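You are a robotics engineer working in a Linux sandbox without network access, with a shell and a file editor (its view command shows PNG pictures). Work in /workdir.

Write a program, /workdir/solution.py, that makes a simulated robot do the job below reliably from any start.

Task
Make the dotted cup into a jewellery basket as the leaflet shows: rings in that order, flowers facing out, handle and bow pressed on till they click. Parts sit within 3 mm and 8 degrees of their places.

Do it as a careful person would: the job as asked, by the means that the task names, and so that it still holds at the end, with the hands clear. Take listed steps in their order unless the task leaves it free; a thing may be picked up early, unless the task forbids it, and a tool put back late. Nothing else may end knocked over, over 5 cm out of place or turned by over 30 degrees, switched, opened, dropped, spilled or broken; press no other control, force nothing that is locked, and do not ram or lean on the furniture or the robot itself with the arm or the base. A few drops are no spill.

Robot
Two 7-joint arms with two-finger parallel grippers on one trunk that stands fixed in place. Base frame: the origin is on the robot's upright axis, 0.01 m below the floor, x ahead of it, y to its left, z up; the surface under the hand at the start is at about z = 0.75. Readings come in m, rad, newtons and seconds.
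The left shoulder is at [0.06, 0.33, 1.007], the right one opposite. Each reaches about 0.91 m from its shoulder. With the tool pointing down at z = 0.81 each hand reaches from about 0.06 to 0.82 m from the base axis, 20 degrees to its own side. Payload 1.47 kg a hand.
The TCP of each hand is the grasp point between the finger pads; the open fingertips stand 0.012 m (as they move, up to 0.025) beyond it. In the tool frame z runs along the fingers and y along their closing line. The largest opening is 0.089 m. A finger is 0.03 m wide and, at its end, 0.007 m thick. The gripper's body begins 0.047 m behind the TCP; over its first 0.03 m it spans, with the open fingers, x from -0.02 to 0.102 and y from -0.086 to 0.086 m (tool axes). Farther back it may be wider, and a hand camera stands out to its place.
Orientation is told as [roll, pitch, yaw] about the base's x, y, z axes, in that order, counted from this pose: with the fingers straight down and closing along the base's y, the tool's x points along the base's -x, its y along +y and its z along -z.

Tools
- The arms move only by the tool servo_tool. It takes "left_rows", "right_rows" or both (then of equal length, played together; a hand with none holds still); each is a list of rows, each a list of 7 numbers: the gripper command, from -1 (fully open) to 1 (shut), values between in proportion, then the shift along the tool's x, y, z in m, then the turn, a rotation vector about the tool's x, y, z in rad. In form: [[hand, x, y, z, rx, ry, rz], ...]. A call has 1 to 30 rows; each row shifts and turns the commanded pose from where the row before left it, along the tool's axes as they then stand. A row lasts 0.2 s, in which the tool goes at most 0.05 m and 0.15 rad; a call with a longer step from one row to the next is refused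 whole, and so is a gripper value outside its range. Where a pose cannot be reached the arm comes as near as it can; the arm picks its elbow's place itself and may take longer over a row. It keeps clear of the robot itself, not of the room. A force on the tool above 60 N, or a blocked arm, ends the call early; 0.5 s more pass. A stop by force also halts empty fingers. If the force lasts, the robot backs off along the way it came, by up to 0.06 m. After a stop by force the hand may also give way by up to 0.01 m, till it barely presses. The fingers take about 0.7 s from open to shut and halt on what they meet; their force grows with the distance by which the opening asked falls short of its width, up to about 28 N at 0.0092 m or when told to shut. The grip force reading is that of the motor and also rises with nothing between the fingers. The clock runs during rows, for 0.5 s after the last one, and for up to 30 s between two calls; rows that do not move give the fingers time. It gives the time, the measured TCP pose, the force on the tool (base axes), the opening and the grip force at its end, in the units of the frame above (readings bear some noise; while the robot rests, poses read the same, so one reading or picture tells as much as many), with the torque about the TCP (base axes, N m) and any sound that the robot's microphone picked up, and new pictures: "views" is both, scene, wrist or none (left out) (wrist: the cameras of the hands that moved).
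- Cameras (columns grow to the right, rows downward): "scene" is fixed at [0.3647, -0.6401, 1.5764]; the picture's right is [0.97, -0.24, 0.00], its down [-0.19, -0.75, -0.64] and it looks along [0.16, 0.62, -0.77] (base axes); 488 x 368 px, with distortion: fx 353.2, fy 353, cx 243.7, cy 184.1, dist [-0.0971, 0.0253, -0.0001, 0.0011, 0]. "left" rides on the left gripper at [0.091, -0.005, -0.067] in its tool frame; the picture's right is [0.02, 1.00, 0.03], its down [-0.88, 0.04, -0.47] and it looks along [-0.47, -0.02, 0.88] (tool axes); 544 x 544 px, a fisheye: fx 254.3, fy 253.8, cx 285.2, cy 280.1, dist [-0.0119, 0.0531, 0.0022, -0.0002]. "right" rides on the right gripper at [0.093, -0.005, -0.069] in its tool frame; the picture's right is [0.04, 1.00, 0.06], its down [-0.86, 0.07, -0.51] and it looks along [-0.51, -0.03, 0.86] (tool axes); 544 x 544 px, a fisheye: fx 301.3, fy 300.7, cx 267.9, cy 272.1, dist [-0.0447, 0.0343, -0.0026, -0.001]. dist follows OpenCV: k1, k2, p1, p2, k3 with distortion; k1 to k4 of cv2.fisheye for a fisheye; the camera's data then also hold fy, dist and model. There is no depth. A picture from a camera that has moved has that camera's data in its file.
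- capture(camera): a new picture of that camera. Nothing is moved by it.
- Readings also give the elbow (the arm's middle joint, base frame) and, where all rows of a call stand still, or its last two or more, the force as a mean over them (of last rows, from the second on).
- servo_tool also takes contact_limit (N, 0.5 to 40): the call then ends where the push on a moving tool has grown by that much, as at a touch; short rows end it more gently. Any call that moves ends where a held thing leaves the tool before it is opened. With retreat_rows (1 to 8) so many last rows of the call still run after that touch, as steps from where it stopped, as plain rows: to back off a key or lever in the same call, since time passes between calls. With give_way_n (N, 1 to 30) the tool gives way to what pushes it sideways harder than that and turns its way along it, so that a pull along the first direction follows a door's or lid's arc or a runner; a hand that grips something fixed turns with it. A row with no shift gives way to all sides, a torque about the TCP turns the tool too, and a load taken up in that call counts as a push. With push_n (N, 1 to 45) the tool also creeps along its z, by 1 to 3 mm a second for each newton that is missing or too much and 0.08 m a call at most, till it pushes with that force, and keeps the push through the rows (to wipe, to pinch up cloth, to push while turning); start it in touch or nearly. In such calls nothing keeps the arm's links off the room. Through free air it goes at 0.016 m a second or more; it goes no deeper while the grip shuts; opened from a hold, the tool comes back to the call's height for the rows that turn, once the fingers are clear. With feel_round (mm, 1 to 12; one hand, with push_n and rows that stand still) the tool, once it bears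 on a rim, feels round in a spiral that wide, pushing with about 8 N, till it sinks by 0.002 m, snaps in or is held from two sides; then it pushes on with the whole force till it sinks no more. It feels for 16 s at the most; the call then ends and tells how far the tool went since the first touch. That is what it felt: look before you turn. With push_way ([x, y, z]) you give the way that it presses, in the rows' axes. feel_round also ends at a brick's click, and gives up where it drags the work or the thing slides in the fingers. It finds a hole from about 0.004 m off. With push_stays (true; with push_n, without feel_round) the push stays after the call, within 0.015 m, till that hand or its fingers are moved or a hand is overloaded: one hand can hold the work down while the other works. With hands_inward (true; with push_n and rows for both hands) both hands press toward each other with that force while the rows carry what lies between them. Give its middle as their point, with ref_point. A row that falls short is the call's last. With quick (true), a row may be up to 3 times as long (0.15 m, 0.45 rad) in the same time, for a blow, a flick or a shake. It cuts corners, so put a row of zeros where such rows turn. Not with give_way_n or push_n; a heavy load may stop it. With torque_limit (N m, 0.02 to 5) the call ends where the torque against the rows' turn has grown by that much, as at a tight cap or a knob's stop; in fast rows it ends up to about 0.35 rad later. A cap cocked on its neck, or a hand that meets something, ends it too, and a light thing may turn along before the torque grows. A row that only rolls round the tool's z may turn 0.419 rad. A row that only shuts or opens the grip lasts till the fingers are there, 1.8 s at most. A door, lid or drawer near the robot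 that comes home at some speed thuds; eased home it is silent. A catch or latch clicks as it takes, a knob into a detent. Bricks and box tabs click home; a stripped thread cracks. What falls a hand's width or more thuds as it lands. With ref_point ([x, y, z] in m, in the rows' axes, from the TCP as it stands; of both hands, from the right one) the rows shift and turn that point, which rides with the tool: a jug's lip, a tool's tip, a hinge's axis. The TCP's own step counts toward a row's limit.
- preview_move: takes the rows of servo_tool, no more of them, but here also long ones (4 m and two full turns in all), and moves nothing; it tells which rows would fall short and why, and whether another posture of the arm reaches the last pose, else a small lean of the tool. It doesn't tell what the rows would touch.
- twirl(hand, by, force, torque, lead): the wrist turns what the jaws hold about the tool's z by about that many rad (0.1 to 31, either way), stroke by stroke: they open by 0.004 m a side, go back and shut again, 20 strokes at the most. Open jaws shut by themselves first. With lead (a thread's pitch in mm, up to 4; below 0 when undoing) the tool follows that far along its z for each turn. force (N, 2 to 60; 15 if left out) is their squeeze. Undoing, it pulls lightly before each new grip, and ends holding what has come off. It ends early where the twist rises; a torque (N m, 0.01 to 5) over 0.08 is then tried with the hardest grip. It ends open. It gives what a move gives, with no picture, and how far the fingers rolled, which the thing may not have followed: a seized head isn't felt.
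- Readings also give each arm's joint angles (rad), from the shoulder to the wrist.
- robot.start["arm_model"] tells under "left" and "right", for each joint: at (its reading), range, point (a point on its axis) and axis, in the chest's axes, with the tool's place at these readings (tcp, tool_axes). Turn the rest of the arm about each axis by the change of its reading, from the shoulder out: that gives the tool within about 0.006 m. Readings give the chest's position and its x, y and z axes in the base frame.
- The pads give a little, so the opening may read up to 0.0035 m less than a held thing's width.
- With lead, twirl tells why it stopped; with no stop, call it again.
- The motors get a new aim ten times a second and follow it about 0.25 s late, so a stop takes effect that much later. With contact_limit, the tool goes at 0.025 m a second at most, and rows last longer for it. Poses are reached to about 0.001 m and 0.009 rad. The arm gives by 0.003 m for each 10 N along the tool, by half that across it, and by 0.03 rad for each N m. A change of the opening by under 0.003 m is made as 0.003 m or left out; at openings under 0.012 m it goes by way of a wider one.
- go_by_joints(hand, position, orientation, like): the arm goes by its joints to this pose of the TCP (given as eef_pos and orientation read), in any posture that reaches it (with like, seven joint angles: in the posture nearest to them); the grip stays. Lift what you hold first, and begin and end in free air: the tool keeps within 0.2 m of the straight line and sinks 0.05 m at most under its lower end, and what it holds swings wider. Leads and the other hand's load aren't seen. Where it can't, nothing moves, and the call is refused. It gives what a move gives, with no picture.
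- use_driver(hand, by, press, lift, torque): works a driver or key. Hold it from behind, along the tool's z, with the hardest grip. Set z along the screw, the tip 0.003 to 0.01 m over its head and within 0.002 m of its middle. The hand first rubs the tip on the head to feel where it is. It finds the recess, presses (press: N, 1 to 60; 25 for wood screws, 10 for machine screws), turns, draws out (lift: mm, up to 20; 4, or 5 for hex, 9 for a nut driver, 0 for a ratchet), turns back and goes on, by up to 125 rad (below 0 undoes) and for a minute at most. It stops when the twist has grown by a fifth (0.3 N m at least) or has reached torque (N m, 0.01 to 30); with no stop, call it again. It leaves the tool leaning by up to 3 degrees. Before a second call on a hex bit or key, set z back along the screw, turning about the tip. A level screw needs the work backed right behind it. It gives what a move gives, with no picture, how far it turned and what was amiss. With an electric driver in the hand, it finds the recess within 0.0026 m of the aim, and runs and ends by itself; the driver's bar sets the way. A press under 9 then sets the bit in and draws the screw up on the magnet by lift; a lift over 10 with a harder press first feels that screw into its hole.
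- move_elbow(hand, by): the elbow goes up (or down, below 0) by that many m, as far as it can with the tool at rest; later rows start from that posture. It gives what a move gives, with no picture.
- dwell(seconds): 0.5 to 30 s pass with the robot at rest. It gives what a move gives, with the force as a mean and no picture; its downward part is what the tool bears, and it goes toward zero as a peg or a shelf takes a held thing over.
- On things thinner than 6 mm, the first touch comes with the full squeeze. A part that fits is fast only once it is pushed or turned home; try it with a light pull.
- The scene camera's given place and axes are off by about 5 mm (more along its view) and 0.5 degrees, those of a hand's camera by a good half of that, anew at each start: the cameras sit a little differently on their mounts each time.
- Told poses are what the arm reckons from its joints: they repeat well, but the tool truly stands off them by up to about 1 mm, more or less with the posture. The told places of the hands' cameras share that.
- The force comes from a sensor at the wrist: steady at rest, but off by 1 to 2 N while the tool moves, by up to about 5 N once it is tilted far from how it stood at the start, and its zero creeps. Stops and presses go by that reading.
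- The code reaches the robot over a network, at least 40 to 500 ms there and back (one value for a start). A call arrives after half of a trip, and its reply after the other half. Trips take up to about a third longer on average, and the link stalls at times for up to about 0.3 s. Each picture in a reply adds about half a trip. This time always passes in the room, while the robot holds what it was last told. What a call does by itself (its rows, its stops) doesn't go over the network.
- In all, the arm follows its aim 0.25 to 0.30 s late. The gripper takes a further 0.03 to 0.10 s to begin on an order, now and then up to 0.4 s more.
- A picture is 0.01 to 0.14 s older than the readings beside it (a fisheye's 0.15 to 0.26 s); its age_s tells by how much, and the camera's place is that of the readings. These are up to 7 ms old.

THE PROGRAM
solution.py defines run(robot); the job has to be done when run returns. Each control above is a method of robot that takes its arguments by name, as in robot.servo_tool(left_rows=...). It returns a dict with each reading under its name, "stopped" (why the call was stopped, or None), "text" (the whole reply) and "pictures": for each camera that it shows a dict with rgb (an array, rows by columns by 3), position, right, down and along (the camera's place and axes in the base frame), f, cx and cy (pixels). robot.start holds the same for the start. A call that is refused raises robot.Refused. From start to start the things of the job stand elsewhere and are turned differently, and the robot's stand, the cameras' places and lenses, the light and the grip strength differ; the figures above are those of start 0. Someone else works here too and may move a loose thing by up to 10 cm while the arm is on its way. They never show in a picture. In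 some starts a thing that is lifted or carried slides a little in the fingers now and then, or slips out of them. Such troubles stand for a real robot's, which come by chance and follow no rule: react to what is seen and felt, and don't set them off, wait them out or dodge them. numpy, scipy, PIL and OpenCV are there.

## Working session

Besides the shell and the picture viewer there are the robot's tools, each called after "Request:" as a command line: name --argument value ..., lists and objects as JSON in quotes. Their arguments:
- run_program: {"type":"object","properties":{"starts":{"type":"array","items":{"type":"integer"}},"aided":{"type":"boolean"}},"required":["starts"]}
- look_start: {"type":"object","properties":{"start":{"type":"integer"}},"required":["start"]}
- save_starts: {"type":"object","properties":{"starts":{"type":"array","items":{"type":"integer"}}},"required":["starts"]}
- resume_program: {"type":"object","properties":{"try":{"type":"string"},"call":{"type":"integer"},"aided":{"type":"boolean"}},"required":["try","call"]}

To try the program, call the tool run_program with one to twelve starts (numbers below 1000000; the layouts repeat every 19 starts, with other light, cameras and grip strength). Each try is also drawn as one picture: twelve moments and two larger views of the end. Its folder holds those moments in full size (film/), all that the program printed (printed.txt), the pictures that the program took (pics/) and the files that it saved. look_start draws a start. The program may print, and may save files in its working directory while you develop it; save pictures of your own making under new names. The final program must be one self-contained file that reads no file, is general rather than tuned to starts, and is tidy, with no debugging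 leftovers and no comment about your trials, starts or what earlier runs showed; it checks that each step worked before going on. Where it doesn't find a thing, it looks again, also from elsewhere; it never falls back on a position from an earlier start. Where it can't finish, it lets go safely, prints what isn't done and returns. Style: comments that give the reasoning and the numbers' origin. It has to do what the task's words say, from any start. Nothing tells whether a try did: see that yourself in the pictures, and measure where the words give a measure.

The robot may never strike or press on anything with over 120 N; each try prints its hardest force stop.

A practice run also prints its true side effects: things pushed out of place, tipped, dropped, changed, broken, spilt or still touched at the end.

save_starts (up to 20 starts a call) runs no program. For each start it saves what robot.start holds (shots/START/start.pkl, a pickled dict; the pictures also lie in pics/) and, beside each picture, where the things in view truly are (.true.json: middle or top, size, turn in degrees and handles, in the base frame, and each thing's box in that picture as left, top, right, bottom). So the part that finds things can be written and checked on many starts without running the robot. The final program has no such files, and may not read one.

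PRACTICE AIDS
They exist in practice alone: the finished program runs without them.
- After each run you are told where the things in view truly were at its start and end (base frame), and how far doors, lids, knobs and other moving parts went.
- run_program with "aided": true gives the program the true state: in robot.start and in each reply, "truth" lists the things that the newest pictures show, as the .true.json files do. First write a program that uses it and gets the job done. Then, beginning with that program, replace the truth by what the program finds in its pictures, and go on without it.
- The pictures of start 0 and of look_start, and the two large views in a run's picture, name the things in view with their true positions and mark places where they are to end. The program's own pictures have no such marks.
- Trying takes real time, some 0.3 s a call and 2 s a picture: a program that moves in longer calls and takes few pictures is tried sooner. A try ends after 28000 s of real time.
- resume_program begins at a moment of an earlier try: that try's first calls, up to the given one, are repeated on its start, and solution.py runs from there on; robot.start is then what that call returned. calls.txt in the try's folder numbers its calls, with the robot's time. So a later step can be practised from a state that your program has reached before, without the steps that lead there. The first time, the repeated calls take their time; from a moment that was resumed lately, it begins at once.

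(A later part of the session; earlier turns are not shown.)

```bash
cd /workdir && cat src/70_handling.py
```

```text
# ---------------------------------------------------------------- taking hold and letting go

def rim_pinch(angle):
    """Flat fingers on the curved wall stand 5 mm apart; the wall leans out by 5.4 degrees."""
    spoke = turn(Z * angle * DEG)
    return carry(spoke, (36, 0, CUP_HEIGHT - 6)), carry(spoke @ turn(Y * 5.4 * DEG), X), 4.9, 8


# Where each thing may be pinched, the best way first: the point between the pads, the closing line,
# the width there, and how far the fingertips should reach past the point (mm).
PINCHES = {CUP: [rim_pinch(side * (90 + off)) for off in (0, 20, -20, 40, -40) for side in (-1, 1)],
           POST: [((0, 0, 34), Y, 2 * POST_RADIUS, 7)],
           **dict.fromkeys(RINGS, [((0, 0, RING_HEIGHT / 2), Y, 2 * RING_RADIUS, 1.8)]),
           **dict.fromkeys(PEGS, [((0, 0, 27.5), X, 7.7, 4)]),
           HANDLE: [((0, 0, 86.5), Y, 2 * ROD_RADIUS, 10)] + [((x, 0, 49), X, 7, 4) for x in (-35, 35)],
           BOW: [((0, 0, 14.5), X, 45.8, 5), ((0, 0, 15), Y, 10.4, 5)]}
# These will do only to shift a part that lies awkwardly.
ROUGH_PINCHES = {**dict.fromkeys(PEGS, [((0, 0, 16), Z, PEG_LENGTH, 5), ((0, 0, 19), X, 7.7, 3),
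                                        ((0, 0, 6), X, 8.1, 3), ((0, 5.2, 14.2), X, 22.2, 3)]),
                 BOW: [((0, 0, 10.9), Z, 22, 4), ((-18.4, 0, 14.5), Z, 17, 4), ((18.4, 0, 14.5), Z, 17, 4)]}
HOVER = 0.04  # the hand comes and goes straight, from this high
Grip = collections.namedtuple('Grip', 'cost grasp width')
Plan = collections.namedtuple('Plan', 'arm grip start gape goal')


def above(pose, by):
    return shift(Z * by) @ pose


def descent(tool, height):
    return [above(tool, by) for by in np.linspace(height, 0, 7)]


def spun(pose, step=15):
    return [pose @ turn(Z * angle * DEG) for angle in range(0, 360, step)]


def grips(body, goal, rough):
    """All ways to pinch the body as it lies: deep in the fingers and with the hand upright first."""
    down, offers = -body.pose[2, :3], []
    pinches = PINCHES[body.name] + ROUGH_PINCHES.get(body.name, []) * rough
    for rank, (point, closing, width, depth) in enumerate(pinches):
        if abs(closing @ down) > 0.35:
            continue
        width *= MM * body.size
        tilts, sides = (0, 12, -12, 24, -24, 35, -35, 45, -45, 55, -55), (1, -1)[is_round(body):]
        for tilt, side in itertools.product(tilts, sides):
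            x = np.cross(side * closing, down)
            pinch = frame(np.cross(x, side * closing), x, np.multiply(point, MM * body.size))
            pinch = pinch @ turn(Y * tilt * DEG)
            leans = np.arccos(np.clip([pinch[:3, 2] @ down, -(goal @ pinch)[2, 2]], -1, 1))
            if leans.max() < 66 * DEG:
                offers += [Grip(0.1 * rank + leans @ leans + 0.4 * less + (aside / 12) ** 2,
                                pinch @ shift([aside * MM, 0, (depth - less) * MM - fingertip(width)]), width)
                           for less in range(4) for aside in (0, 4, -4, 7, -7, 9, -9, 11, -11)]
    return sorted(offers, key=lambda grip: grip.cost)


def stance(arm, grip, poses, things, gapes, hover=HOVER, rooms=(2.5 * MM, MM)):
    """The handiest of the poses at which the arm can have the body in this grip and open its fingers.

    Gives that pose and the first of the gapes (how much wider than the body) that has room, or None.
    """
    offers = []
    for pose in poses:
        tool = pose @ grip.grasp
        postures = arm.postures(above(tool, hover), 0.18 if min(rooms) > 0 else 0.12, 1)
        if postures:
            shut = arm.hand_room(tool, things, grip.width, False)
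            offers += [(arm.strain(joints), pose, descent(tool, hover), joints, shut) for joints in postures]
    offers.sort(key=lambda offer: offer[0])
    for gape, room in itertools.product(gapes, rooms[-1:] if len(poses) < 3 else rooms):
        for _, pose, way, joints, shut in offers:
            if (shut > room
                    and all(arm.hand_room(stop, things, grip.width + gape, False) > room for stop in way[::-1])
                    and arm.arm_room(joints, things) > 5 * min(rooms) and arm.follows(joints, way)):
                return pose, gape
    return None


def is_round(body):
    return bool(RESTS[body.name][0][1] == 0 and body.pose[2, 2] > 0.9)


def closes_freely(arm, body, grip):
    """Whether the fingers meet nothing of the body but the pinch, even if they are a little off."""
    tools = [body.pose @ grip.grasp @ shift([aside * MM, 0, MM]) for aside in (-1, 1)]
    return all(clearance(arm.hand(tool, grip.width + 2 * MM), body) > 0.2 * MM for tool in tools)


def plan(bench, body, goals, hover=HOVER, rough=False):
    """An arm and a grip with which the body gets from where it lies to one of the goals, or None."""
    starts, things = spun(body.pose) if is_round(body) else [body.pose], bench.standing(body.name)
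    arms = [arm for arm in bench.arms if np.linalg.norm((body.middle - arm.shoulder)[:2]) < 0.9]
    offers = [(grip.cost + 3 * np.linalg.norm(body.middle - arm.shoulder), grip, arm)
              for grip in grips(body, goals[0], rough) for arm in arms]
    for _, grip, arm in sorted(offers, key=lambda offer: offer[0]):
        if arm.hand(body.pose @ grip.grasp, grip.width).bottom > bench.table and closes_freely(arm, body, grip):
            start = stance(arm, grip, starts, things, (10 * MM, 6 * MM, 3.5 * MM))
            end = start and stance(arm, grip, goals, things, (4 * MM,), hover)
            if end:
                return Plan(arm, grip, *start, end[0])
    return None


def take_hold(body, way):
    """The hand looks twice more on its way down: someone may have moved the body."""
    arm, grip, bench = way.arm, way.grip, way.arm.bench
    body.pose = way.start
    arm.go(above(body.pose @ grip.grasp, HOVER), descent(body.pose @ grip.grasp, HOVER))
    arm.jaws(grip.width + way.gape)
    for height, step in ((0.014, 4 * MM), (0, MM)):
        play = leeway((1.5 * MM, 1.5 * MM, 0.3 * MM), (0, 0, DEG))
        seen = weigh([arm.view()], body, play, bench.around(body), (6, 4, 3, 2, 1, 1))
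        NOTE('take', body.name, seen, (body.pose - way.start)[:3, 3] / MM)
        if seen < 0.3:
            body.match = min(body.match, 0.3)
            raise Setback(f'the {body.name} is not where it was')
        tool = body.pose @ grip.grasp
        arm.line(above(tool, arm.aim[2, 3] - tool[2, 3]))
        if arm.line(above(tool, height), step, contact_limit=3) > 1.5 * MM:
            raise Setback(f'the fingers met something on the way to the {body.name}')
    arm.jaws(0)
    if abs(arm.opening - grip.width) > 3 * MM:
        arm.jaws(max(grip.width, arm.opening) + way.gape)
        raise Setback(f'the fingers did not close on the {body.name} as they should')
    bench.things.pop(body.name, None)
    arm.held = Body(ALOFT[body.name], body.pose, body.size, body.name)
    arm.grasp, arm.width = inverse(body.pose) @ arm.tool, arm.opening


def take(body, way):
    arm = way.arm
    take_hold(body, way)
    arm.line(above(arm.aim, 0.016), 4 * MM)  # slowly off its stud or out of its block
    if body.name != CUP:
        arm.rise(HOVER - 0.016)
    sight_load(arm, [arm.view()])


def sight_load(arm, views):
    """Finds how the body sits between the fingers now; it may have slid or turned on the pads.

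    Shading alone can feign a turn of some degrees, above all in a single picture. So a turn is
    believed only if it matches clearly better.
    """
    body, = arm.load()
    pivot, others = arm.tool @ shift(Z * (fingertip(arm.opening) - 5 * MM)), arm.bench.around(body)
    turns = [body.at(pivot @ turn(Y * angle) @ inverse(pivot) @ body.pose)
             for angle in np.arange(-0.6, 0.6, 1.5 * MM / body.radius)]
    slid, turned = (seek(views, guesses, 7 * MM, np.linspace(-7, 7, 15) * MM,
                         leeway((2 * MM, 0.5 * MM, 2 * MM), play, axes=pivot), others, keep=4)
                    for guesses, play in (([body], 0), (turns, (2 * DEG, 5 * DEG, 2 * DEG))))
    old = body.at(body.pose)
    weigh(views, body, leeway((2 * MM, 0.5 * MM, 2 * MM), 0, axes=pivot), others)
    NOTE('matches', body.match, slid.match, turned.match)
    for guess, doubt in ((slid, 0.04), (turned, 0.07 if len(views) > 1 else 0.2)):
        body = guess if guess.match > body.match + doubt else body
    NOTE('load', body.name, body.match, (body.middle - old.middle) @ arm.tool[:3, :3] / MM, rotvec(body.pose @ inverse(old.pose)) @ arm.tool[:3, :3] / DEG if body is turned else '')
    arm.grasp = inverse(body.pose) @ arm.tool
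    return body


def bring(arm, pose, hover):
    """Carries the body to above this pose, high enough to clear the basket even if that is moved."""
    bench = arm.bench
    top = max([body.outward(body.shape.corners)[:, 2].max() for body in bench.standing()
               if body.name in (CUP, *bench.seated)], default=bench.table)
    lift = top + 0.012 - arm.load()[0].bottom
    if lift > 2 * MM and arm.follows(arm.joints, descent(arm.tool, lift)[::-1]):
        arm.rise(lift)
    arm.go(above(pose @ arm.grasp, hover), descent(pose @ arm.grasp, hover))


def glide(arm, pose):
    """Carries the body straight and slowly to above this pose at its present height, if that is free."""
    tool, things = pose @ arm.grasp, arm.bench.standing()
    goal = above(tool, arm.aim[2, 3] - tool[2, 3])
    spin, by = rotvec(inverse(arm.aim) @ goal), (goal - arm.aim)[:3, 3]
    stops = [shift(by * share) @ arm.aim @ turn(spin * share) for share in np.linspace(0, 1, 40)]
    arm.other.park()
    return (arm.follows(arm.joints, stops) and all(arm.hand_room(stop, things) > 5 * MM for stop in stops)
            and not arm.line(goal))


def let_go(arm):
    """Opens the fingers as far as there is room and draws the hand straight up."""
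    body, = arm.load()
    things, arm.held = arm.bench.standing(body.name), None
    gapes = [gape for gape in (10 * MM, 7 * MM) if all(
        arm.hand_room(stop, things, arm.opening + gape) > 2 * MM for stop in descent(arm.tool, HOVER))]
    arm.jaws(arm.opening + max(gapes, default=4 * MM))
    arm.line(above(arm.aim, 0.016), 4 * MM)
    arm.rise(HOVER)
    return body


def set_down(arm, pose):
    """Puts the body on the table, by touch. The cup goes low and slowly: a fall would tip it over."""
    if not (arm.held.name == CUP and glide(arm, pose)):
        bring(arm, pose, HOVER)
    sight_load(arm, [arm.view()])
    tool = pose @ arm.grasp
    arm.line(above(tool, max(arm.aim[2, 3] - tool[2, 3], 0.01)))
    if arm.line(above(tool, 5 * MM), 4 * MM, contact_limit=3) < 5 * MM:
        arm.line(above(tool, -4 * MM), 0.7 * MM, contact_limit=2)
    body = let_go(arm)
    body.shape, body.match, arm.bench.things[body.name] = SHAPES[body.name], 1, body
```

```bash
cd /workdir && cat src/50_arm.py
```

```text
# ---------------------------------------------------------------- the arms

class Setback(Exception):
    """A step went wrong in a way that a fresh look and another go may mend."""


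# Link offsets and joint ranges, from the arm model with all joints turned back to zero.
UPPER_ARM, FOREARM, WRIST = np.array([(0.0525, 0, 0.293), (-0.0775, 0, 0.3425), (-0.076, 0, 0.247)])
JOINT_RANGES = np.array([(-3.05, 3.05), (-2.02, 2.06), (-3.05, 3.05), (-0.05, 3.16),
                         (-3.05, 3.05), (-1.66, 3.11), (-3.05, 3.05)])
WIDEST = 0.0888
FINGERS_DOWN = rigid(np.diag([-1.0, 1.0, -1.0]))  # the pose from which orientations are told
FAR_ENOUGH = 0.03
# Where each camera looks the table over from: x, y to its own side, z, and the tool's outward tilt.
STATIONS = [(0.66, 0.35, 1.05, 28), (0.66, 0.12, 1.05, 25), (0.5, 0.12, 1.15, 65),
            (0.52, 0.14, 1.05, 32), (0.52, 0.4, 1.05, 32)]


def clearance(a, b):
    """The gap between two bodies, as far as it matters."""
    small, large = sorted((a, b), key=lambda body: body.radius)
    if (np.linalg.norm(a.middle - b.middle) - a.radius - b.radius > FAR_ENOUGH
            or large.distance(small.middle[None])[0] - small.radius > FAR_ENOUGH):
        return FAR_ENOUGH
    gap = large.distance(small.outward(small.shape.cloud)).min()
    if not -2 * MM < gap < 8 * MM:
        return gap
    edges = np.vstack([large.shape.corners, large.shape.edges[:, 0]])
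    return min(gap, small.distance(large.outward(edges)).min())


class Arm:
    """One arm: its kinematics, its moves among the known things, and its camera."""

    def __init__(self, bench, name):
        self.bench, self.name, self.side = bench, name, 1 if name == 'left' else -1
        self.shoulder = np.array([0.06, 0.33 * self.side, 1.007])
        self.senses = np.array([-self.side, 1] * 4)[:7]
        self.aim, self.command = self.tool, np.clip(1 - 2 * self.opening / WIDEST, -1, 1)
        # The held body, the tool's pose in its frame, and the opening at which the fingers hold it.
        self.held, self.grasp, self.width = None, None, 0.0
        # The camera's told pose on the hand, and how far its true pose is found to be from that.
        self.bracket = inverse(self.tool) @ View(bench.readings['pictures'][name]).pose
        self.fix, self.finger_views = np.eye(4), []

    @property
    def other(self):
        return next(arm for arm in self.bench.arms if arm is not self)

    def reading(self, what):
        return np.array(self.bench.readings[f'{self.name}_{what}'], float)

    @property
    def tool(self):
        axes = Rotation.from_euler('xyz', self.reading('orientation')).as_matrix()
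        return rigid(axes, self.reading('eef_pos')) @ FINGERS_DOWN

    @property
    def joints(self):
        return self.reading('joint angles')

    @property
    def opening(self):
        return float(self.reading('gripper_width'))

    def hand(self, tool=None, opening=None):
        shape = hand_shape(round((self.opening if opening is None else opening) / MM * 2.5) / 2.5)
        return Body(shape, self.tool if tool is None else tool)

    def load(self, tool=None):
        """What the hand holds, where it is with the tool at that pose."""
        tool = self.tool if tool is None else tool
        return [self.held.at(tool @ inverse(self.grasp))] if self.held else []

    def check_hold(self):
        """Fingers that were told to shut close up at once when the thing is gone."""
        if self.held and self.opening < self.width - max(2.5 * MM, 0.3 * self.width):
            (body,), self.held, self.aim = self.load(), None, self.tool
            self.bench.things[body.name] = Body(SHAPES[body.name], body.pose, body.size, body.name)
            raise Setback(f'the {body.name} slipped out of the fingers')

    # -- kinematics

    def forward(self, joints):
        """The tool's pose, and balls (x, y, z, radius) that enclose the arm down to the flange."""
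        q = joints * self.senses
        upper = shift(self.shoulder) @ turn(Z * q[0]) @ turn(Y * q[1]) @ turn(Z * q[2])
        fore = upper @ shift(UPPER_ARM) @ turn(Y * q[3])
        wrist = fore @ shift(FOREARM) @ turn(Z * q[4]) @ turn(Y * q[5])
        centres = np.vstack([carry(upper, [UPPER_ARM / 2, UPPER_ARM]),
                             carry(fore, [FOREARM - Z * back for back in (0.26, 0.17, 0.09, 0)]),
                             carry(wrist, [WRIST - Z * back for back in (0.28, 0.23, 0.18)])])
        radii = [0.08, 0.09, 0.07, 0.06, 0.06, 0.075, 0.055, 0.055, 0.05]
        return wrist @ shift(WRIST) @ turn(Z * (q[6] + np.pi)), np.c_[centres, radii]

    def postures(self, tool, spare=0.12, bend=0):
        """The elbow-up postures with joint 3 at zero that reach this pose, the nearest first.

        Once joint 7 is chosen, the wrist's place and so joints 1, 2 and 4 follow. The right
        choices are those that leave the axis of joint 6 square to the forearm. bend is the sign
        that joint 6 must have: with something in the hand, the robot refuses to flip the wrist.
        """
        upper, fore = np.linalg.norm(UPPER_ARM), np.linalg.norm(FOREARM)
        x, y, z, place = tool[:3].T

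        def given(q7):
            cos, sin = np.cos(q7)[:, None], np.sin(q7)[:, None]
            x6, y6 = sin * y - cos * x, -sin * x - cos * y
            span = place - WRIST[0] * x6 - WRIST[2] * z - self.shoulder
            length, q1 = np.linalg.norm(span, axis=1), heading(span.T)
            pitch = np.arccos(span[:, 2] / length)
            up, down = (np.arccos(np.clip((a * a + length ** 2 - b * b) / (2 * a * length), -1, 1))
                        for a, b in ((upper, fore), (fore, upper)))
            q2 = pitch - up - np.arctan2(UPPER_ARM[0], UPPER_ARM[2])
            slope = (pitch + down - np.arctan2(FOREARM[0], FOREARM[2]))[:, None]
            out = unit(span * (1, 1, 0))
            x4, z4 = np.cos(slope) * out - np.sin(slope) * Z, np.sin(slope) * out + np.cos(slope) * Z
            y4 = out[:, [1, 0, 2]] * (-1, 1, 0)
            q5 = np.arctan2(-(y6 * x4).sum(1), (y6 * y4).sum(1))
            q6 = np.arctan2(-(x6 * z4).sum(1), z4 @ z)
            joints = np.c_[q1, q2, 0 * q1, slope[:, 0] - q2, q5, q6, q7] * self.senses
            return (y6 * z4).sum(1), joints, length

        grid = np.linspace(-np.pi, np.pi, 121)
        skew = given(grid)[0]
        k = np.nonzero((skew[:-1] > 0) != (skew[1:] > 0))[0]
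        _, joints, length = given(grid[k] + (grid[1] - grid[0]) * skew[k] / (skew[k] - skew[k + 1]))
        good = ((joints > JOINT_RANGES[:, 0] + spare) & (joints < JOINT_RANGES[:, 1] - spare)).all(1)
        good &= (0.24 < length) & (length < upper + fore - 0.05 * spare)  # not folded, not stretched
        bend = np.sign(self.joints[5]) if self.held else bend
        return sorted(joints[good & (joints[:, 5] * bend >= 0.5 * spare * abs(bend))], key=self.effort)

    def effort(self, joints):
        return np.abs(joints - self.joints) @ (1, 1, 1, 1, 0.7, 0.7, 0.3)

    def strain(self, joints):
        """Grows toward the ends of the joints' ranges, and with a twisted wrist."""
        low, high = JOINT_RANGES.T
        return (((2 * joints - low - high) / (high - low)) ** 4).sum() + 0.2 * abs(joints[4])

    def follows(self, joints, tools):
        """Whether the arm passes smoothly from this posture through these nearby poses."""
        for tool in tools:
            near = [q for q in self.postures(tool, 0.06, np.sign(joints[5])) if np.abs(q - joints).max() < 0.45]
            if not near:
                return False
            joints = near[0]
        return True

    # -- room to move

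    def hand_room(self, tool, things, opening=None, loaded=True):
        movers = [self.hand(tool, opening)] + (self.load(tool) if loaded else [])
        return min([body.bottom - self.bench.table for body in movers]
                   + [clearance(body, thing) for body in movers for thing in things])

    def arm_room(self, joints, things):
        """The links keep 2 cm more from everything than the hand: the arm picks its own elbow."""
        balls = self.forward(joints)[1]
        heights = [balls[:, 2] - self.bench.table, np.hypot(*balls[:, :2].T) - 0.12]  # the trunk
        gaps = heights + [thing.distance(balls[:, :3]) for thing in things if thing.radius > 0.04]
        return (np.array(gaps) - balls[:, 3]).min() - 0.02

    def room_to_other(self, joints, loaded=True):
        other = self.other
        (tool, balls), (_, others) = self.forward(joints), other.forward(other.joints)
        hand, other_hand = self.hand(tool), other.hand()
        between = np.linalg.norm(balls[:, None, :3] - others[:, :3], axis=2)
        links = min((between - balls[:, 3:] - others[:, 3]).min(),
                    (hand.distance(others[:, :3]) - others[:, 3]).min(),
                    (other_hand.distance(balls[:, :3]) - balls[:, 3]).min())
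        return min([links - 0.02] + [clearance(a, b) - 0.005 for a in [hand] + self.load(tool)
                                     for b in [other_hand] + other.load() * loaded])

    def room(self, joints):
        things = self.bench.standing()
        return min(self.hand_room(self.forward(joints)[0], things), self.arm_room(joints, things),
                   self.room_to_other(joints))

    def route(self, goal):
        """Postures to pass on the way to this one: as low as will do, so that a slip does no harm."""
        def raised(joints, by):
            tool = self.forward(joints)[0]
            inward = unit((self.shoulder - tool[:3, 3]) * (1, 1, 0))
            near = [q for back in (0, 0.5) for q in self.postures(shift((Z + back * inward) * by) @ tool)
                    if np.abs(q - joints).max() < 0.4 + 4 * by]
            return near[:1]

        @functools.lru_cache(None)
        def free(a, b):
            a, b = np.array(a), np.array(b)
            sweep = np.abs(b - a) @ (0.6, 0.6, 0.4, 0.4, 0.25, 0.25, 0.1)  # m a rad, at the hand
            shares = np.linspace(0, 1, int(sweep / 0.025) + 3)[1:]
            for share in sorted(shares, key=lambda s: s * 7 % 1):
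                joints = a + share * (b - a)
                place = self.forward(joints)[0][:3, 3]
                need = min([0.02] + [room - 2 * MM + 0.1 * np.linalg.norm(place - end)
                                     for room, end in ends])
                if self.room(joints) < need:
                    return False
            return True

        start = self.joints
        ends = [(min(self.room(q), 0.012), self.forward(q)[0][:3, 3]) for q in (start, goal)]
        ways = [[]]
        for by in (0.03, 0.06, 0.1, 0.16, 0.24):
            up, down = raised(start, by), raised(goal, by)
            ways += [up, down, up + down]
        ways += [way[:1] + self.postures(self.home)[:1] + way[1:] for way in ways if len(way) == 2]
        for k, swerve in enumerate(np.random.default_rng(0).normal(size=(40, 7)) * (1, 1, 0, 1, 1, 0, 1)):
            aside = start + (goal - start) * (k * 0.618 % 1) + swerve * (0.1 + 0.01 * k)  # as a last resort
            ways.append([np.clip(aside, *(JOINT_RANGES + (0.15, -0.15)).T)])
        for way in ways:
            stops = [tuple(q) for q in [start, *way, goal]]
            if all(free(a, b) for a, b in zip(stops, stops[1:])):
                return way + [goal]
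        return None

    # -- moves

    @property
    def home(self):
        return shift([0.33, 0.36 * self.side, 1.0]) @ turn(Z * -self.side) @ FINGERS_DOWN

    def go_by_joints(self, joints):
        tool = self.forward(joints)[0]
        angles = Rotation.from_matrix((tool @ FINGERS_DOWN)[:3, :3]).as_euler('xyz')
        reply = self.bench.call('go_by_joints', hand=self.name, position=tool[:3, 3].tolist(),
                                orientation=angles.tolist(), like=joints.tolist())
        self.aim = tool
        if reply['stopped'] or apart(self.tool, tool)[0] > 0.01:
            self.aim = self.tool
            raise Setback(f'the {self.name} arm did not get through')

    def travel(self, goal):
        """Goes to this posture if there is a free way, in legs short enough to keep to it."""
        way = self.route(goal)
        for a, b in zip([self.joints] + (way or []), way or []):
            legs = int(np.ceil((np.abs(b - a) / (0.8, 0.8, 0.8, 0.8, 1, 1, 2.5)).max() + 1e-6))
            for share in np.arange(1, legs + 1) / legs:
                self.go_by_joints(a + share * (b - a))
        return way is not None

    def go(self, tool, then=()):
        """Goes to this pose, in a posture from which the poses in then can follow."""
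        postures = [q for q in self.postures(tool, bend=bool(then)) if self.follows(q, then)
                    and self.arm_room(q, self.bench.standing()) > 0]
        if any(self.room_to_other(q) > 0.015 and self.travel(q) for q in postures):
            return
        if postures:
            self.other.park()
        if not any(self.travel(q) for q in postures):
            raise Setback(f'there is no free way for the {self.name} arm')

    def park(self):
        if apart(self.tool, self.home)[0] > 0.01:
            any(self.travel(q) for q in self.postures(self.home))
        self.open_up()

    def line(self, goal, step=0.012, **options):
        """Moves straight, by so much a row of 0.2 s; gives how far short of the goal it was stopped."""
        distance, angle = apart(self.aim, goal)  # rows count from the last aim, not from the reading
        count = int(max(distance / step, angle / 0.06)) + 1
        by, spin = (goal - self.aim)[:3, 3] / count, rotvec(inverse(self.aim) @ goal) / count
        rows = [[self.command, *by @ (self.aim @ turn(spin * k))[:3, :3], *spin] for k in range(count)]
        for batch in np.array_split(rows, (count + 29) // 30):
            reply = self.bench.call('servo_tool', **{f'{self.name}_rows': batch.tolist()}, **options)
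            if reply['stopped'] or 'out of reach' in reply['text']:
                # After a touch the aim stays on the line, unless the hand has given way sideways.
                on_line = shift(unit(by) * (unit(by) @ (self.tool - goal)[:3, 3])) @ goal
                touched = "on the row's line" in reply['text'] and angle < 0.5 * DEG
                self.aim = on_line if touched and apart(on_line, self.tool)[0] < 1.2 * MM else self.tool
                return apart(self.aim, goal)[0]
        self.aim = goal
        return 0.0

    def rise(self, by):
        return self.line(shift(Z * by) @ self.aim)

    def jaws(self, opening, steps=1):
        last, self.command = self.command, np.clip(1 - 2 * opening / WIDEST, -1, 1)
        rows = np.zeros((steps, 7))
        rows[:, 0] = np.linspace(last, self.command, steps + 1)[1:]
        self.bench.call('servo_tool', **{f'{self.name}_rows': rows.tolist()})

    def open_up(self):
        """Gets the empty fingers out of the camera's way."""
        if not self.held and self.command > -1 and self.hand_room(self.tool, self.bench.standing(), WIDEST) > 5 * MM:
            self.jaws(WIDEST)

    # -- the camera

    def view(self):
        """A picture, once the arm has settled: it is up to 0.26 s older than its readings."""
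        self.bench.settle()
        picture = self.bench.call('capture', camera=self.name)['pictures'][self.name]
        return View(picture, self.fix, [self.hand(), self.other.hand()])

    def fit_mount(self, views, loose, play, **options):
        before = views[0].pose
        shares = fit(views, loose, mount=play, **options)
        self.fix = self.fix @ inverse(before) @ views[0].pose
        return shares[0]

    def sight_fingers(self):
        """The camera sits some mm off its told place; the hand's own fingers show by how much."""
        views = self.finger_views = [self.view()]
        self.fit_mount(views, {}, leeway(5 * MM, 0), slack=0, reaches=(14, 12, 10, 8, 6, 4, 3, 2))
        for opening in (0.05, 0.02):
            self.jaws(opening)
            views.append(self.view())
        self.fit_mount(views, {}, leeway(5 * MM, 0.05 * DEG), slack=0)
        self.jaws(WIDEST)

    def tour(self, offset):
        """Pictures of this arm's half of the table."""
        views = []
        for x, y, z, tilt in STATIONS:
            pose = turn(-Y * tilt * DEG) @ turn(Z * np.pi) @ FINGERS_DOWN
            with contextlib.suppress(Setback):
                self.go(shift(offset + (x, y * self.side, z) - (pose @ self.bracket)[:3, 3]) @ pose)
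                if not self.finger_views:
                    self.sight_fingers()
                views.append(self.view())
        self.park()
        return views

    def close_ups(self, body, *outlooks, distances=(0.15, 0.19)):
        """Pictures of the body; an outlook is (degrees round from this arm's side, off the vertical)."""
        views, back = [], heading(self.shoulder - body.middle)
        self.open_up()
        if np.linalg.norm([body.middle, self.tool[:3, 3]] - self.other.tool[:3, 3], axis=1).min() < 0.35:
            self.other.park()
        for around, off in outlooks:
            sides = [carry(turn(Z * (back + (around + more) * DEG)) @ turn(Y * lean * DEG), Z)
                     for lean in (off, 25) for more in (0, 30, -30, 60, -60)]
            if self.look_at(body, sides, distances):
                views.append(self.view())
        if not views:
            raise Setback(f'the {self.name} hand gets no view of the {body.name}')
        return views

    def look_at(self, body, sides, distances, shun=()):
        """Takes the camera to where it sees the body well, from the first of the sides if it can."""
        things, offers = self.bench.standing() + list(shun), []
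        aims = [(5, 0), (25, 0), (10, -22), (10, 22)]  # degrees above and beside the picture's middle
        for (rank, side), distance, roll, (up, aside) in itertools.product(
                enumerate(unit(sides)), distances, range(0, 360, 30), aims):
            camera = frame(-side, (0.6, 0.8, 0), body.middle + side * distance)
            camera = camera @ turn(Z * roll * DEG) @ turn((-up * DEG, aside * DEG, 0))
            tool = camera @ inverse(self.bracket @ self.fix)
            height = tool[2, 3] - self.bench.table
            if tool[2, 2] < -0.2 and height > 0.04:
                cost = 0.8 * rank + 40 * distance + bool(aside) + 40 * max(0.09 - height, 0)
                offers += [(cost + self.effort(q), q, tool, camera[:3, 3]) for q in self.postures(tool)]
        points = body.outward(body.shape.cloud[::len(body.shape.cloud) // 40 + 1])
        tries = 0
        for _, joints, tool, eye in sorted(offers, key=lambda offer: offer[0]):
            if (tries < 6 and self.hand(tool).hides(points, eye, 0).mean() < 0.1
                    and self.hand_room(tool, things) > 0.015 and self.room(joints) > 0.015):
                tries += 1
                if self.travel(joints):
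                    return True
        return False
```

```bash
cd /workdir && cat src/60_bench.py src/20_models.py
```

```text
# ---------------------------------------------------------------- what stands where

def seat(name, rings_below=0):
    """A part's place in the cup's frame, at size 1, as the leaflet shows it."""
    if name in PEGS:
        # Halfway between the sockets. The flower's weight leans a peg 8 degrees outward.
        side = turn(Z * np.pi * (name == WHITE_PEG))
        return side @ shift(np.array([0, 36, 35.2]) * MM) @ turn(-X * 8 * DEG)
    levels = {POST: CUP_FLOOR, HANDLE: CUP_HEIGHT - SOCKET_DEPTH,
              BOW: CUP_HEIGHT - SOCKET_DEPTH + HANDLE_HEIGHT - CLIP_DEPTH}
    return shift(Z * levels.get(name, CUP_FLOOR + DISC_HEIGHT + RING_HEIGHT * rings_below) * MM)


class Bench:
    """The robot, and what it knows of the things before it. A thing with match 0 is lost."""

    def __init__(self, robot):
        self.robot, self.readings, self.settled, self.clicked = robot, robot.start, True, False
        self.table, self.size = 0.75, 1.0  # till the cup has been measured
        self.things, self.heaps = {}, []   # what stands on the table
        self.seated = {}                   # what is in the basket, with its pose in the cup's frame
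        self.misses, self.surveys = [], 0  # where a close look did not find what a survey had
        self.arms = self.left, self.right = Arm(self, 'left'), Arm(self, 'right')

    def call(self, control, **arguments):
        try:
            reply = getattr(self.robot, control)(**arguments)
        except self.robot.Refused as refusal:
            raise Setback(f'{control} was refused: {refusal}') from None
        self.clicked |= any(sound in str(reply.get('heard')) for sound in ('snap', 'click'))
        if control != 'capture':
            self.readings, self.settled = reply, control == 'dwell'
            for arm in self.arms:
                arm.check_hold()
        return reply

    def settle(self):
        if not self.settled:
            self.call('dwell', seconds=0.5)

    @property
    def cup(self):
        return self.things[CUP]

    def place_of(self, name):
        """The part as it should sit in the basket."""
        rings = [ring for ring in self.seated if ring in RINGS] + [name]
        pose = seat(name, rings.index(name))
        pose[:3, 3] *= self.size
        if name in RINGS:
            pose[:2, 3] = self.seated[POST][:2, 3]
        return self.in_basket(name, pose)

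    def in_basket(self, name, pose):
        return Body(ALOFT[name], self.cup.pose @ pose, self.size, name)

    def note_seated(self, part):
        self.things.pop(part.name, None)
        self.seated[part.name] = inverse(self.cup.pose) @ part.pose
        if part.name == HANDLE:
            self.cup.shape = CUP_WITH_HANDLE  # one rigid thing from here on

    def standing(self, *but):
        """Everything but these and what the hands hold."""
        parts = [self.in_basket(name, pose) for name, pose in self.seated.items()
                 if CUP in self.things and name != HANDLE]
        return [body for body in [*self.things.values(), *parts] if body.name not in but] + self.heaps

    def around(self, body, within=0.06):
        others = self.standing() + self.left.load() + self.right.load()
        return [other for other in others if other.name != body.name
                and other.distance(body.middle[None])[0] < body.radius + within]

    def nearer_arm(self, body):
        return min(self.arms, key=lambda arm: np.linalg.norm(body.middle - arm.shoulder) + bool(arm.held))

    def under(self, body):
        return np.r_[body.middle[:2], self.table]

    def from_cup(self, body):
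        return np.linalg.norm(self.under(body) - self.under(self.cup))

    # -- finding things

    def survey(self):
        """Looks the table over, each time from other places, and finds what is not where it was."""
        offset = carry(turn(Z * 2.4 * self.surveys), (0.04, 0, 0.01)) * bool(self.surveys)
        self.surveys += 1
        for arm in self.arms:
            arm.park()
        views = [view for arm in self.arms if not arm.held for view in arm.tour(offset)]
        in_use = [*self.seated] + [arm.held.name for arm in self.arms if arm.held]
        # The most telling shapes come first: what they explain can't be taken for a later one.
        names = LEAFLET, CUP, *BOARDS, POST, HANDLE, *RINGS, BOW, YELLOW_PEG, WHITE_PEG
        wanted = [name for name in names if name not in in_use and not self.still_there(name, views)]
        for k, name in enumerate(wanted):
            self.locate(name, views, self.standing(*wanted[k:]))
        self.heaps = []
        self.heaps = Chart(views, self.table, self.standing()).heaps()

    def still_there(self, name, views):
        body = self.things.get(name)
        if body is None or not body.match:
            return False
        if name == LEAFLET:
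            return body.match > 0.7
        return any(arm.held for arm in self.arms) or weigh(
            nearest(views, body.middle), body.at(body.pose), leeway(MM, DEG), self.around(body)) > 0.45

    def locate(self, name, views, known):
        """Notes the likeliest place of the thing in these views."""
        if name == LEAFLET:
            body = find_leaflet([view for view in views if view.pose[2, 2] > -0.9], self.table)
            if body.match > 0.7 and CUP not in self.things:
                self.table = body.pose[2, 3]
        elif name == CUP:
            body = find_cup(views, self.table, [other for other in known if other.name not in self.seated])
        elif name in BOARDS:
            body = find_board(views, name, Chart(views, self.table, known), self.size)
        else:
            body = self.likeliest(name, views, known)
        NOTE('locate', name, body and body.match, body and body.middle)
        if body and body.match > 0.3:
            self.note_cup(body) if name == CUP else self.things.update({name: body})

    def note_cup(self, cup):
        """The cup looks the same after half a turn: its y keeps to its side, at first the far one."""
        old = self.things.get(CUP)
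        if cup.pose[:3, 1] @ (old.pose[:3, 1] if old else X) < 0:
            cup.pose = cup.pose @ turn(Z * np.pi)
        if old:
            cup.shape, cup.size = old.shape, self.size
        else:
            self.table, self.size = cup.pose[2, 3], cup.size
        self.things[CUP] = cup

    def likeliest(self, name, views, known):
        chart = Chart(views, self.table, known)
        spots, heaps = chart.spots(SHAPES[name].radius, 12 if name == POST else 6), chart.heaps()
        board, holders = (RING_BOARD, STUDS) if name in RINGS else (TRIM_BOARD, [BLOCK] * (name == HANDLE))
        if board in self.things:
            spots = [self.things[board].outward(np.r_[at, 0] * MM) for at in holders] + spots

        def credit(body):
            """Folds of cloth, a place tried in vain and another part's place all speak against it."""
            doubts = [heap.distance(body.middle[None])[0] < 0.01 for heap in heaps]
            doubts += [what == name and np.linalg.norm(where - body.middle) < 0.015
                       for what, where in self.misses]
            doubts += [4 * (np.linalg.norm(other.middle - body.middle) < 0.012)
                       for other in known if other.name not in BOARDS]
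            return body.match - 0.25 * sum(doubts)

        found = []
        for spot in spots:
            found.append(find_part(views, name, spot, self.size, known))
            if credit(found[-1]) > 0.7:
                break
        return max((body for body in found if credit(body) > 0.1), key=credit, default=None)

    def search(self, name, near):
        """Looks for a lost thing: if near, only around where it was, from twice a close-up's distance."""
        if near and name in self.things:
            old = self.things[name]
            spot = Body(old.shape, shift(self.under(old)), 0.01, name)
            views = self.nearer_arm(spot).close_ups(spot, (0, 0), (-70, 30), (70, 30), distances=(0.3, 0.34))
            self.locate(name, views, self.standing(name))
            self.things[name].match *= self.things[name].match > 0.45
        else:
            self.survey()

    def inspect(self, name):
        """Finds the thing and tells for sure how it lies, by close-ups from three sides."""
        searches = iter((True, False, False))
        while True:
            body = self.things.get(name)
            if body and body.match:
                views = self.nearer_arm(body).close_ups(body, (0, 10), (-50, 42), (50, 42))
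                found = self.make_out(body, views)
                NOTE('inspect', name, found.match, found.middle)
                if found.match > (0.45 if name == CUP else 0.5):
                    self.things[name] = found
                    return views
                self.misses.append((name, body.middle))
                body.match = 0
            near = next(searches, None)
            if near is None:
                raise Setback(f'the {name} is nowhere to be seen')
            self.search(name, near)

    def make_out(self, body, views):
        for board in self.around(body, 0.02):
            if board.name in BOARDS:
                play, board.pose[2, 3] = leeway((2 * MM, 2 * MM, 0), (0, 0, DEG)), self.table
                fit(views, {board: play}, self.around(board, 0), 0.5 * MM)
        if body.name == CUP:
            turns = [body.at(body.pose @ turn(Z * angle * DEG)) for angle in range(-84, 91, 6)]
            return seek(views, turns, 0.012, [0], leeway(2 * MM, (0, 0, 4 * DEG)), self.around(body))
        return find_part(views, body.name, self.under(body), self.size, self.standing(body.name))

    def gauge(self):
        """Close-ups of the cup from all round settle the cameras' mounts, the size and the table's height."""
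        cups = []
        for arm in self.arms:
            cup = self.cup.at(self.cup.pose)
            views = arm.close_ups(cup, (0, 50), (90, 45), (180, 40), (-90, 45), (0, 0))
            play = leeway(3 * MM, (0, 0, 4 * DEG), 0.01)
            weigh(views, cup, play, reaches=(8, 6, 4, 3, 2))
            if min(weigh([view], cup.at(cup.pose), leeway(2 * MM, 0)) for view in views) < 0.45:
                raise Setback('the cup is not where it was')
            cup.match = arm.fit_mount(views + arm.finger_views, {cup: play}, leeway(3 * MM, DEG))
            cups.append(cup)
        self.size = np.mean([cup.size for cup in cups])
        cup.pose = rigid(cup.pose[:3, :3], np.mean([cup.pose[:3, 3] for cup in cups], 0))
        self.things[CUP], self.table = cup, cup.pose[2, 3]
        for name, body in self.things.items():
            body.size = self.size if name != LEAFLET else 1

    def read_leaflet(self):
        """The order of the rings, from a close-up of each pair of their steps."""
        if LEAFLET not in self.things or self.things[LEAFLET].match < 0.7:
            self.survey()
        if LEAFLET not in self.things:
            raise Setback('the leaflet is nowhere to be seen')
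        leaflet, views = self.things[LEAFLET], []
        for pair in (ICONS[:2], ICONS[2:]):
            spot = Body(SHAPES[CUP], shift(leaflet.outward(carry(SHEET, np.mean(pair, 0)) * MM)), 0.01)
            arm, front = self.nearer_arm(spot), -leaflet.pose[:3, 1]
            arm.other.park()
            arm.look_at(spot, [front + Z * up for up in (0.6, 1, 0.3)], (0.17, 0.22, 0.3))
            views.append(arm.view())
        if weigh(views, leaflet, leeway(4 * MM, DEG), reaches=(8, 6, 4, 3, 2, 1)) < 0.5:
            raise Setback('the leaflet is not where it was')
        leaflet.match = 1
        return read_ring_order(views, leaflet)

    def tell_rings_apart(self):
        """From straight above they all just glare, so their sides are compared."""
        samples = []
        for name in RINGS:
            views, ring = self.inspect(name), self.things[name]
            sides = ring.outward(ring.shape.skin[np.abs(ring.shape.skin[:, 1, 2]) < 0.5, 0])
            samples.append([(view, sides[view.clear(sides, ring, self.around(ring))]) for view in views[-2:]])
        for ring, name in zip([self.things[name] for name in RINGS], name_rings(samples)):
            self.things[name], ring.name = ring, name

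    def review(self, views):
        """Finds anew how the cup stands, and how the post and the pegs sit, for they can slide."""
        cup = self.cup
        turns = [cup.at(cup.pose @ turn(Z * angle * DEG)) for angle in range(-12, 13, 4)]
        play = leeway((1.5 * MM, 1.5 * MM, 0.5 * MM), (0, 0, 2 * DEG))
        found = seek(views, turns, 8 * MM, [0], play, self.around(cup), keep=3)
        NOTE('review cup', found.match, (found.pose - cup.pose)[:3, 3] / MM, heading(found.pose[:3, 0]) / DEG)
        if found.match < 0.35:
            cup.match = 0
            raise Setback('the cup is not where it was')
        self.things[CUP] = found
        for name in {POST, *PEGS} & {*self.seated}:
            part = self.place_of(name)
            if name == POST:
                guesses, span, play = [part], 7 * MM, leeway(MM, (DEG, DEG, 0))
            else:
                guesses = [self.in_basket(name, turn(Z * angle * DEG) @ inverse(found.pose) @ part.pose)
                           for angle in range(-40, 41, 2)]
                span, play = MM, leeway(0.7 * MM, 2 * DEG)
            part = seek(views, guesses, span, [0], play, self.around(part), keep=4)
            NOTE('review', name, part.match, (inverse(found.pose) @ part.pose)[:3, 3] / MM / self.size, rotvec(inverse(self.place_of(name).pose) @ part.pose) / DEG)
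            if part.match > 0.45:
                self.note_seated(part)


# ---------------------------------------------------------------- the things, in mm
# Measured in close-up pictures. The whole kit shares one size factor near 1, which is read off
# the cup. Every part has z up as it sits in the finished basket, and x along the handle.

CUP_HEIGHT, CUP_RADIUS, CUP_FOOT, CUP_WALL, CUP_FLOOR = 50.8, 39.0, 34.2, 1.2, 4.8
SOCKET_AT, SOCKET_RADIUS, SOCKET_BORE, SOCKET_DEPTH = 32.45, 5.15, 3.7, 21.0
POST_HEIGHT, POST_RADIUS, DISC_HEIGHT, DISC_RADIUS = 48.0, 7.0, 4.0, 26.8
RING_HEIGHT, RING_RADIUS, RING_BORE = 6.0, 11.2, 8.8
PEG_LENGTH, PEG_SLOT = 32.0, 16.2
ROD_RADIUS, HANDLE_HEIGHT, CLIP_DEPTH = 2.35, 88.1, 5.5  # the last two up to the rod's middle
KNOT_HEIGHT, BOARD_HEIGHT, STUD_HEIGHT = 18.3, 5.0, 13.0
# Fixed on the two boards: studs for the rings on one; the handle's block and three fins on the other.
STUDS = [(0, -10), (70, -10), (0, -80), (70, -80)]
BLOCK, FINS = (-40, 30), [(60, -50), (0, -80), (-70, -80)]
SHEET = shift(Z * 4) @ turn(-X * 30 * DEG)  # the leaflet leans back
# Where on the sheet steps 3 to 6 each show their ring in a small box.
ICONS = [(90.5, 0, 262), (191, 0, 262), (-111.5, 0, 174.3), (-10.5, 0, 174.3)]


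def cup_shape(*handle):
    outside = np.array([[CUP_FOOT, 0], [CUP_RADIUS, CUP_HEIGHT]])
    wall = lathe(*outside, *outside - (CUP_WALL, 0)).reshape(4, 24, 3)
    pieces = [Piece(wall[:, [k - 1, k]].reshape(-1, 3), drawn=False) for k in range(24)]
    pieces.append(Piece(lathe((CUP_FOOT - 0.5, 0), (CUP_FOOT - 0.5, CUP_FLOOR)), drawn=False))
    # The red outside gives the outline, all but the rim, whose top is white.
    outline = Piece(lathe(*outside, count=72), 'red').edges(3 * MM)
    marks = [outline[outline[:, 0, 2] < (CUP_HEIGHT - 0.1) * MM],
             brim(CUP_RADIUS, CUP_HEIGHT, 'white', False, count=72),
             brim(CUP_RADIUS - CUP_WALL, CUP_HEIGHT, 'white', True, count=72)]
    for at in ((-SOCKET_AT, 0), (SOCKET_AT, 0)):
        pieces.append(Piece(lathe((3.5, 25), (SOCKET_RADIUS, CUP_HEIGHT), at=at, count=8), drawn=False))
        marks += [brim(SOCKET_RADIUS, CUP_HEIGHT, 'white', False, at, 16),
                  brim(SOCKET_BORE, CUP_HEIGHT, 'white', True, at, 16)]
    # Ten columns of three dots, one column behind each socket: they tell the cup's turn from any side.
    dot = brim(3.3, 0, 'white', False, count=8)
    for column, z in itertools.product(range(10), (7.6, 25, 42.3)):
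        at = (np.interp(z, *outside.T[::-1]) * MM, 0, z * MM)
        pose = turn(Z * column * 36 * DEG) @ frame(X - 0.095 * Z, Y, at)
        marks.append(np.concatenate([carry(pose, dot[:, :1]), dot[:, 1:5] @ pose[:3, :3].T, dot[:, 5:]], 1))
    pieces += [Piece(p.corners / MM + Z * (CUP_HEIGHT - SOCKET_DEPTH), p.colour) for p in handle]
    return Shape(pieces, marks, 3 * MM)


def post_shape():
    disc = lathe((DISC_RADIUS, 0), (DISC_RADIUS, DISC_HEIGHT), count=48)
    stem = lathe((POST_RADIUS, DISC_HEIGHT), (POST_RADIUS, 40), (3.5, POST_HEIGHT))
    return Shape([Piece(disc, 'blue'), Piece(stem, 'wood')], gap=2 * MM)


def ring_shape():
    band = lathe((RING_RADIUS, 0), (RING_RADIUS, RING_HEIGHT), count=32)
    return Shape([Piece(band)], [brim(RING_BORE, RING_HEIGHT, '', True, count=32)], 2.3 * MM)


def slab(discs, back, front, bevel=0.0, count=12):
    """Corners of a plate in the x-z plane that spans the discs (x, z, radius)."""
    layers = [lathe((r - bevel, back), (r, back + bevel), (r, front - bevel), (r - bevel, front),
                    at=(x, z), count=count) for x, z, r in discs]
    return np.vstack(layers)[:, [0, 2, 1]]


def prongs(half_width, gap, mouth, outside, lead, length, colour):
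    """The two sides of a slot that opens downward; gap, mouth and outside are half widths."""
    one = np.vstack([box(half_width, (gap, outside), (lead, length)),
                     box(half_width, (mouth, outside), (0, lead))])
    return [Piece(one * (1, side, 1), colour) for side in (-1, 1)]


def peg_shape(colour):
    """The origin is in the mouth of the slot, and the flower faces along y."""
    petals = [slab([(x, z, 4.2)], 3.8, 6.6) for x, z, _ in circle(6.9, 0, (0, 14.2), 6)]
    return Shape([Piece(box(3.85, 3.7, (PEG_SLOT, PEG_LENGTH)), 'wood'),
                  *prongs(4.05, 1.4, 3.2, 3.8, 3, PEG_SLOT, 'wood'),
                  *[Piece(petal, colour) for petal in petals],
                  Piece(slab([(0, 14.2, 3.3)], 3.8, 7.6), drawn=False)], gap=1.4 * MM)


def handle_shape():
    """The origin lies between the tips of the legs; the middle two lengths are the white band."""
    half = np.array([(SOCKET_AT, 0, 1), (SOCKET_AT, 0, 29), (33.3, 0, 34), (34.7, 0, 40),
                     (35.8, 0, 46), (35.9, 0, 52), (34.5, 0, 60), (31.7, 0, 67.5), (27.9, 0, 74.6),
                     (22.5, 0, 80.8), (15.5, 0, 85.2), (7.7, 0, 87.3), (0, 0, HANDLE_HEIGHT)])
    line = np.vstack([half, half[-2::-1] * (-1, 1, 1)])
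    ways = unit(np.diff(line, axis=0))
    ways = np.vstack([ways[:1], ways[1:] + ways[:-1], ways[-1:]])
    hoops = [carry(frame(way, Y, at), circle(ROD_RADIUS, 0, count=12)) for at, way in zip(line, ways)]
    return Shape([Piece(np.vstack(pair), 'band' if np.vstack(pair)[:, 2].mean() > 87 else 'red')
                  for pair in zip(hoops, hoops[1:])], gap=2.5 * MM)


def bow_shape(colour):
    """The origin is in the mouth of the clip."""
    wing = slab([(18.4, 18.5, 4.5), (18.4, 10.5, 4.5), (2, 14.5, 1.9)], -4.05, 4.05, 1, 16)
    knot = slab([(x, z, 2) for x in (-3, 3) for z in (10, KNOT_HEIGHT - 2)], -5.2, 5.2, 1.2, 16)
    return Shape([Piece(corners, colour) for corners in (wing, wing * (-1, 1, 1), knot)]
                 + prongs(5.05, 2.85, 4.15, 5.55, 4.3, 8, colour), gap=1.4 * MM)


def board_shape(*fittings):
    plate = Piece(box(120, 130, (0, BOARD_HEIGHT)), 'board')
    return Shape([plate] + [Piece(corners + (*at, BOARD_HEIGHT), 'wood')
                            for corners, places in fittings for at in places], gap=3 * MM)


def leaflet_shape():
    """The origin is under the middle of the sheet's lower edge; y points away from the reader."""
    across, up = np.meshgrid(np.linspace(-210, 210, 9), np.linspace(2, 302, 7))
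    sheet = carry(SHEET, [(u, v, w) for u, w in zip(across.flat, up.flat) for v in (0, 0.3)])
    stand = np.vstack([sheet + (0, 1, -1), box(210, (1, 193), (0, 1))])
    return Shape([Piece(sheet), Piece(stand * (0.99, 1, 0.99), drawn=False)], gap=10 * MM)


def fingertip(opening):
    """How far the fingertips stand beyond the TCP; the fingers swing on links of 55 mm."""
    return np.sqrt((55 * MM) ** 2 - (opening / 2 - 8.94 * MM) ** 2) - 30.04 * MM


def rounded(half, y, z, radius):
    """A plate across x and z whose two far corners are rounded."""
    arc = [(half - radius + radius * np.cos(a), z[1] - radius + radius * np.sin(a))
           for a in np.linspace(0, np.pi / 2, 4)] + [(half, z[0])]
    return np.array([(side * u, level, v) for u, v in arc for side in (-1, 1) for level in y])


@functools.lru_cache(None)
def hand_shape(opening_mm):
    """The gripper in its tool frame. Only pads, plates and bosses are exact enough to be drawn."""
    finger = [(rounded(14.6, (0, 1.5), (-38.2, -0.8), 2.7), True),
              (rounded(16.7, (1.5, 6.45), (-39, 0), 4.5), True),
              (rounded(9, (6.45, 13.1), (-41, -9.7), 4), True),
              (np.vstack([box(17.5, (4, 17), (-53, -39.5)), box(14, (20, 32), (-68, -55))]), False),
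              (box(14, (20, 63 - 0.24 * opening_mm), (-85, -55)), False)]
    place = (0, 0.503 * opening_mm, fingertip(opening_mm * MM) / MM)
    pieces = [Piece((corners + place) * (1, side, 1), 'black', drawn)
              for corners, drawn in finger for side in (-1, 1)]
    housing = np.vstack([box(25, 50, (-48, -47)), box(38, 53, (-150, -110))])
    plug, camera = box((-55, 0), 18, (-127, -88)), box((74, 112), 19, (-106, -80))
    return Shape(pieces + [Piece(c, drawn=False) for c in (housing, plug, camera)], gap=3 * MM)


CUP, POST, HANDLE, BOW, LEAFLET = 'cup', 'ring post', 'handle', 'bow', 'leaflet'
WHITE_PEG, YELLOW_PEG = PEGS = 'white flower peg', 'yellow flower peg'
RINGS = 'gold ring', 'silver ring', 'red stone ring', 'blue stone ring'
RING_BOARD, TRIM_BOARD = BOARDS = 'ring board', 'trim board'
SHAPES = {CUP: cup_shape(), POST: post_shape(), HANDLE: handle_shape(), BOW: bow_shape('white'),
          WHITE_PEG: peg_shape('white'), YELLOW_PEG: peg_shape('yellow'),
          **dict.fromkeys(RINGS, ring_shape()), LEAFLET: leaflet_shape(),
          RING_BOARD: board_shape((lathe((RING_RADIUS, 0), (RING_RADIUS, 8)), STUDS),
                                  (lathe((6, 8), (6, 13)), STUDS)),
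          TRIM_BOARD: board_shape((box(42, 8, (0, 16)), [BLOCK]), (box(12, 2.2, (0, 15.7)), FINS[:1]),
                                  (box(12, 6, (0, 3.6)), FINS[1:]), (box(12, 1, (3.6, 21.7)), FINS[1:]))}
# Held up or on the basket, the pale parts show their shaded sides: their colour is no guide then.
ALOFT = {**SHAPES, BOW: bow_shape(''), **dict.fromkeys(PEGS, peg_shape(''))}
CUP_WITH_HANDLE = cup_shape(*SHAPES[HANDLE].pieces)
```

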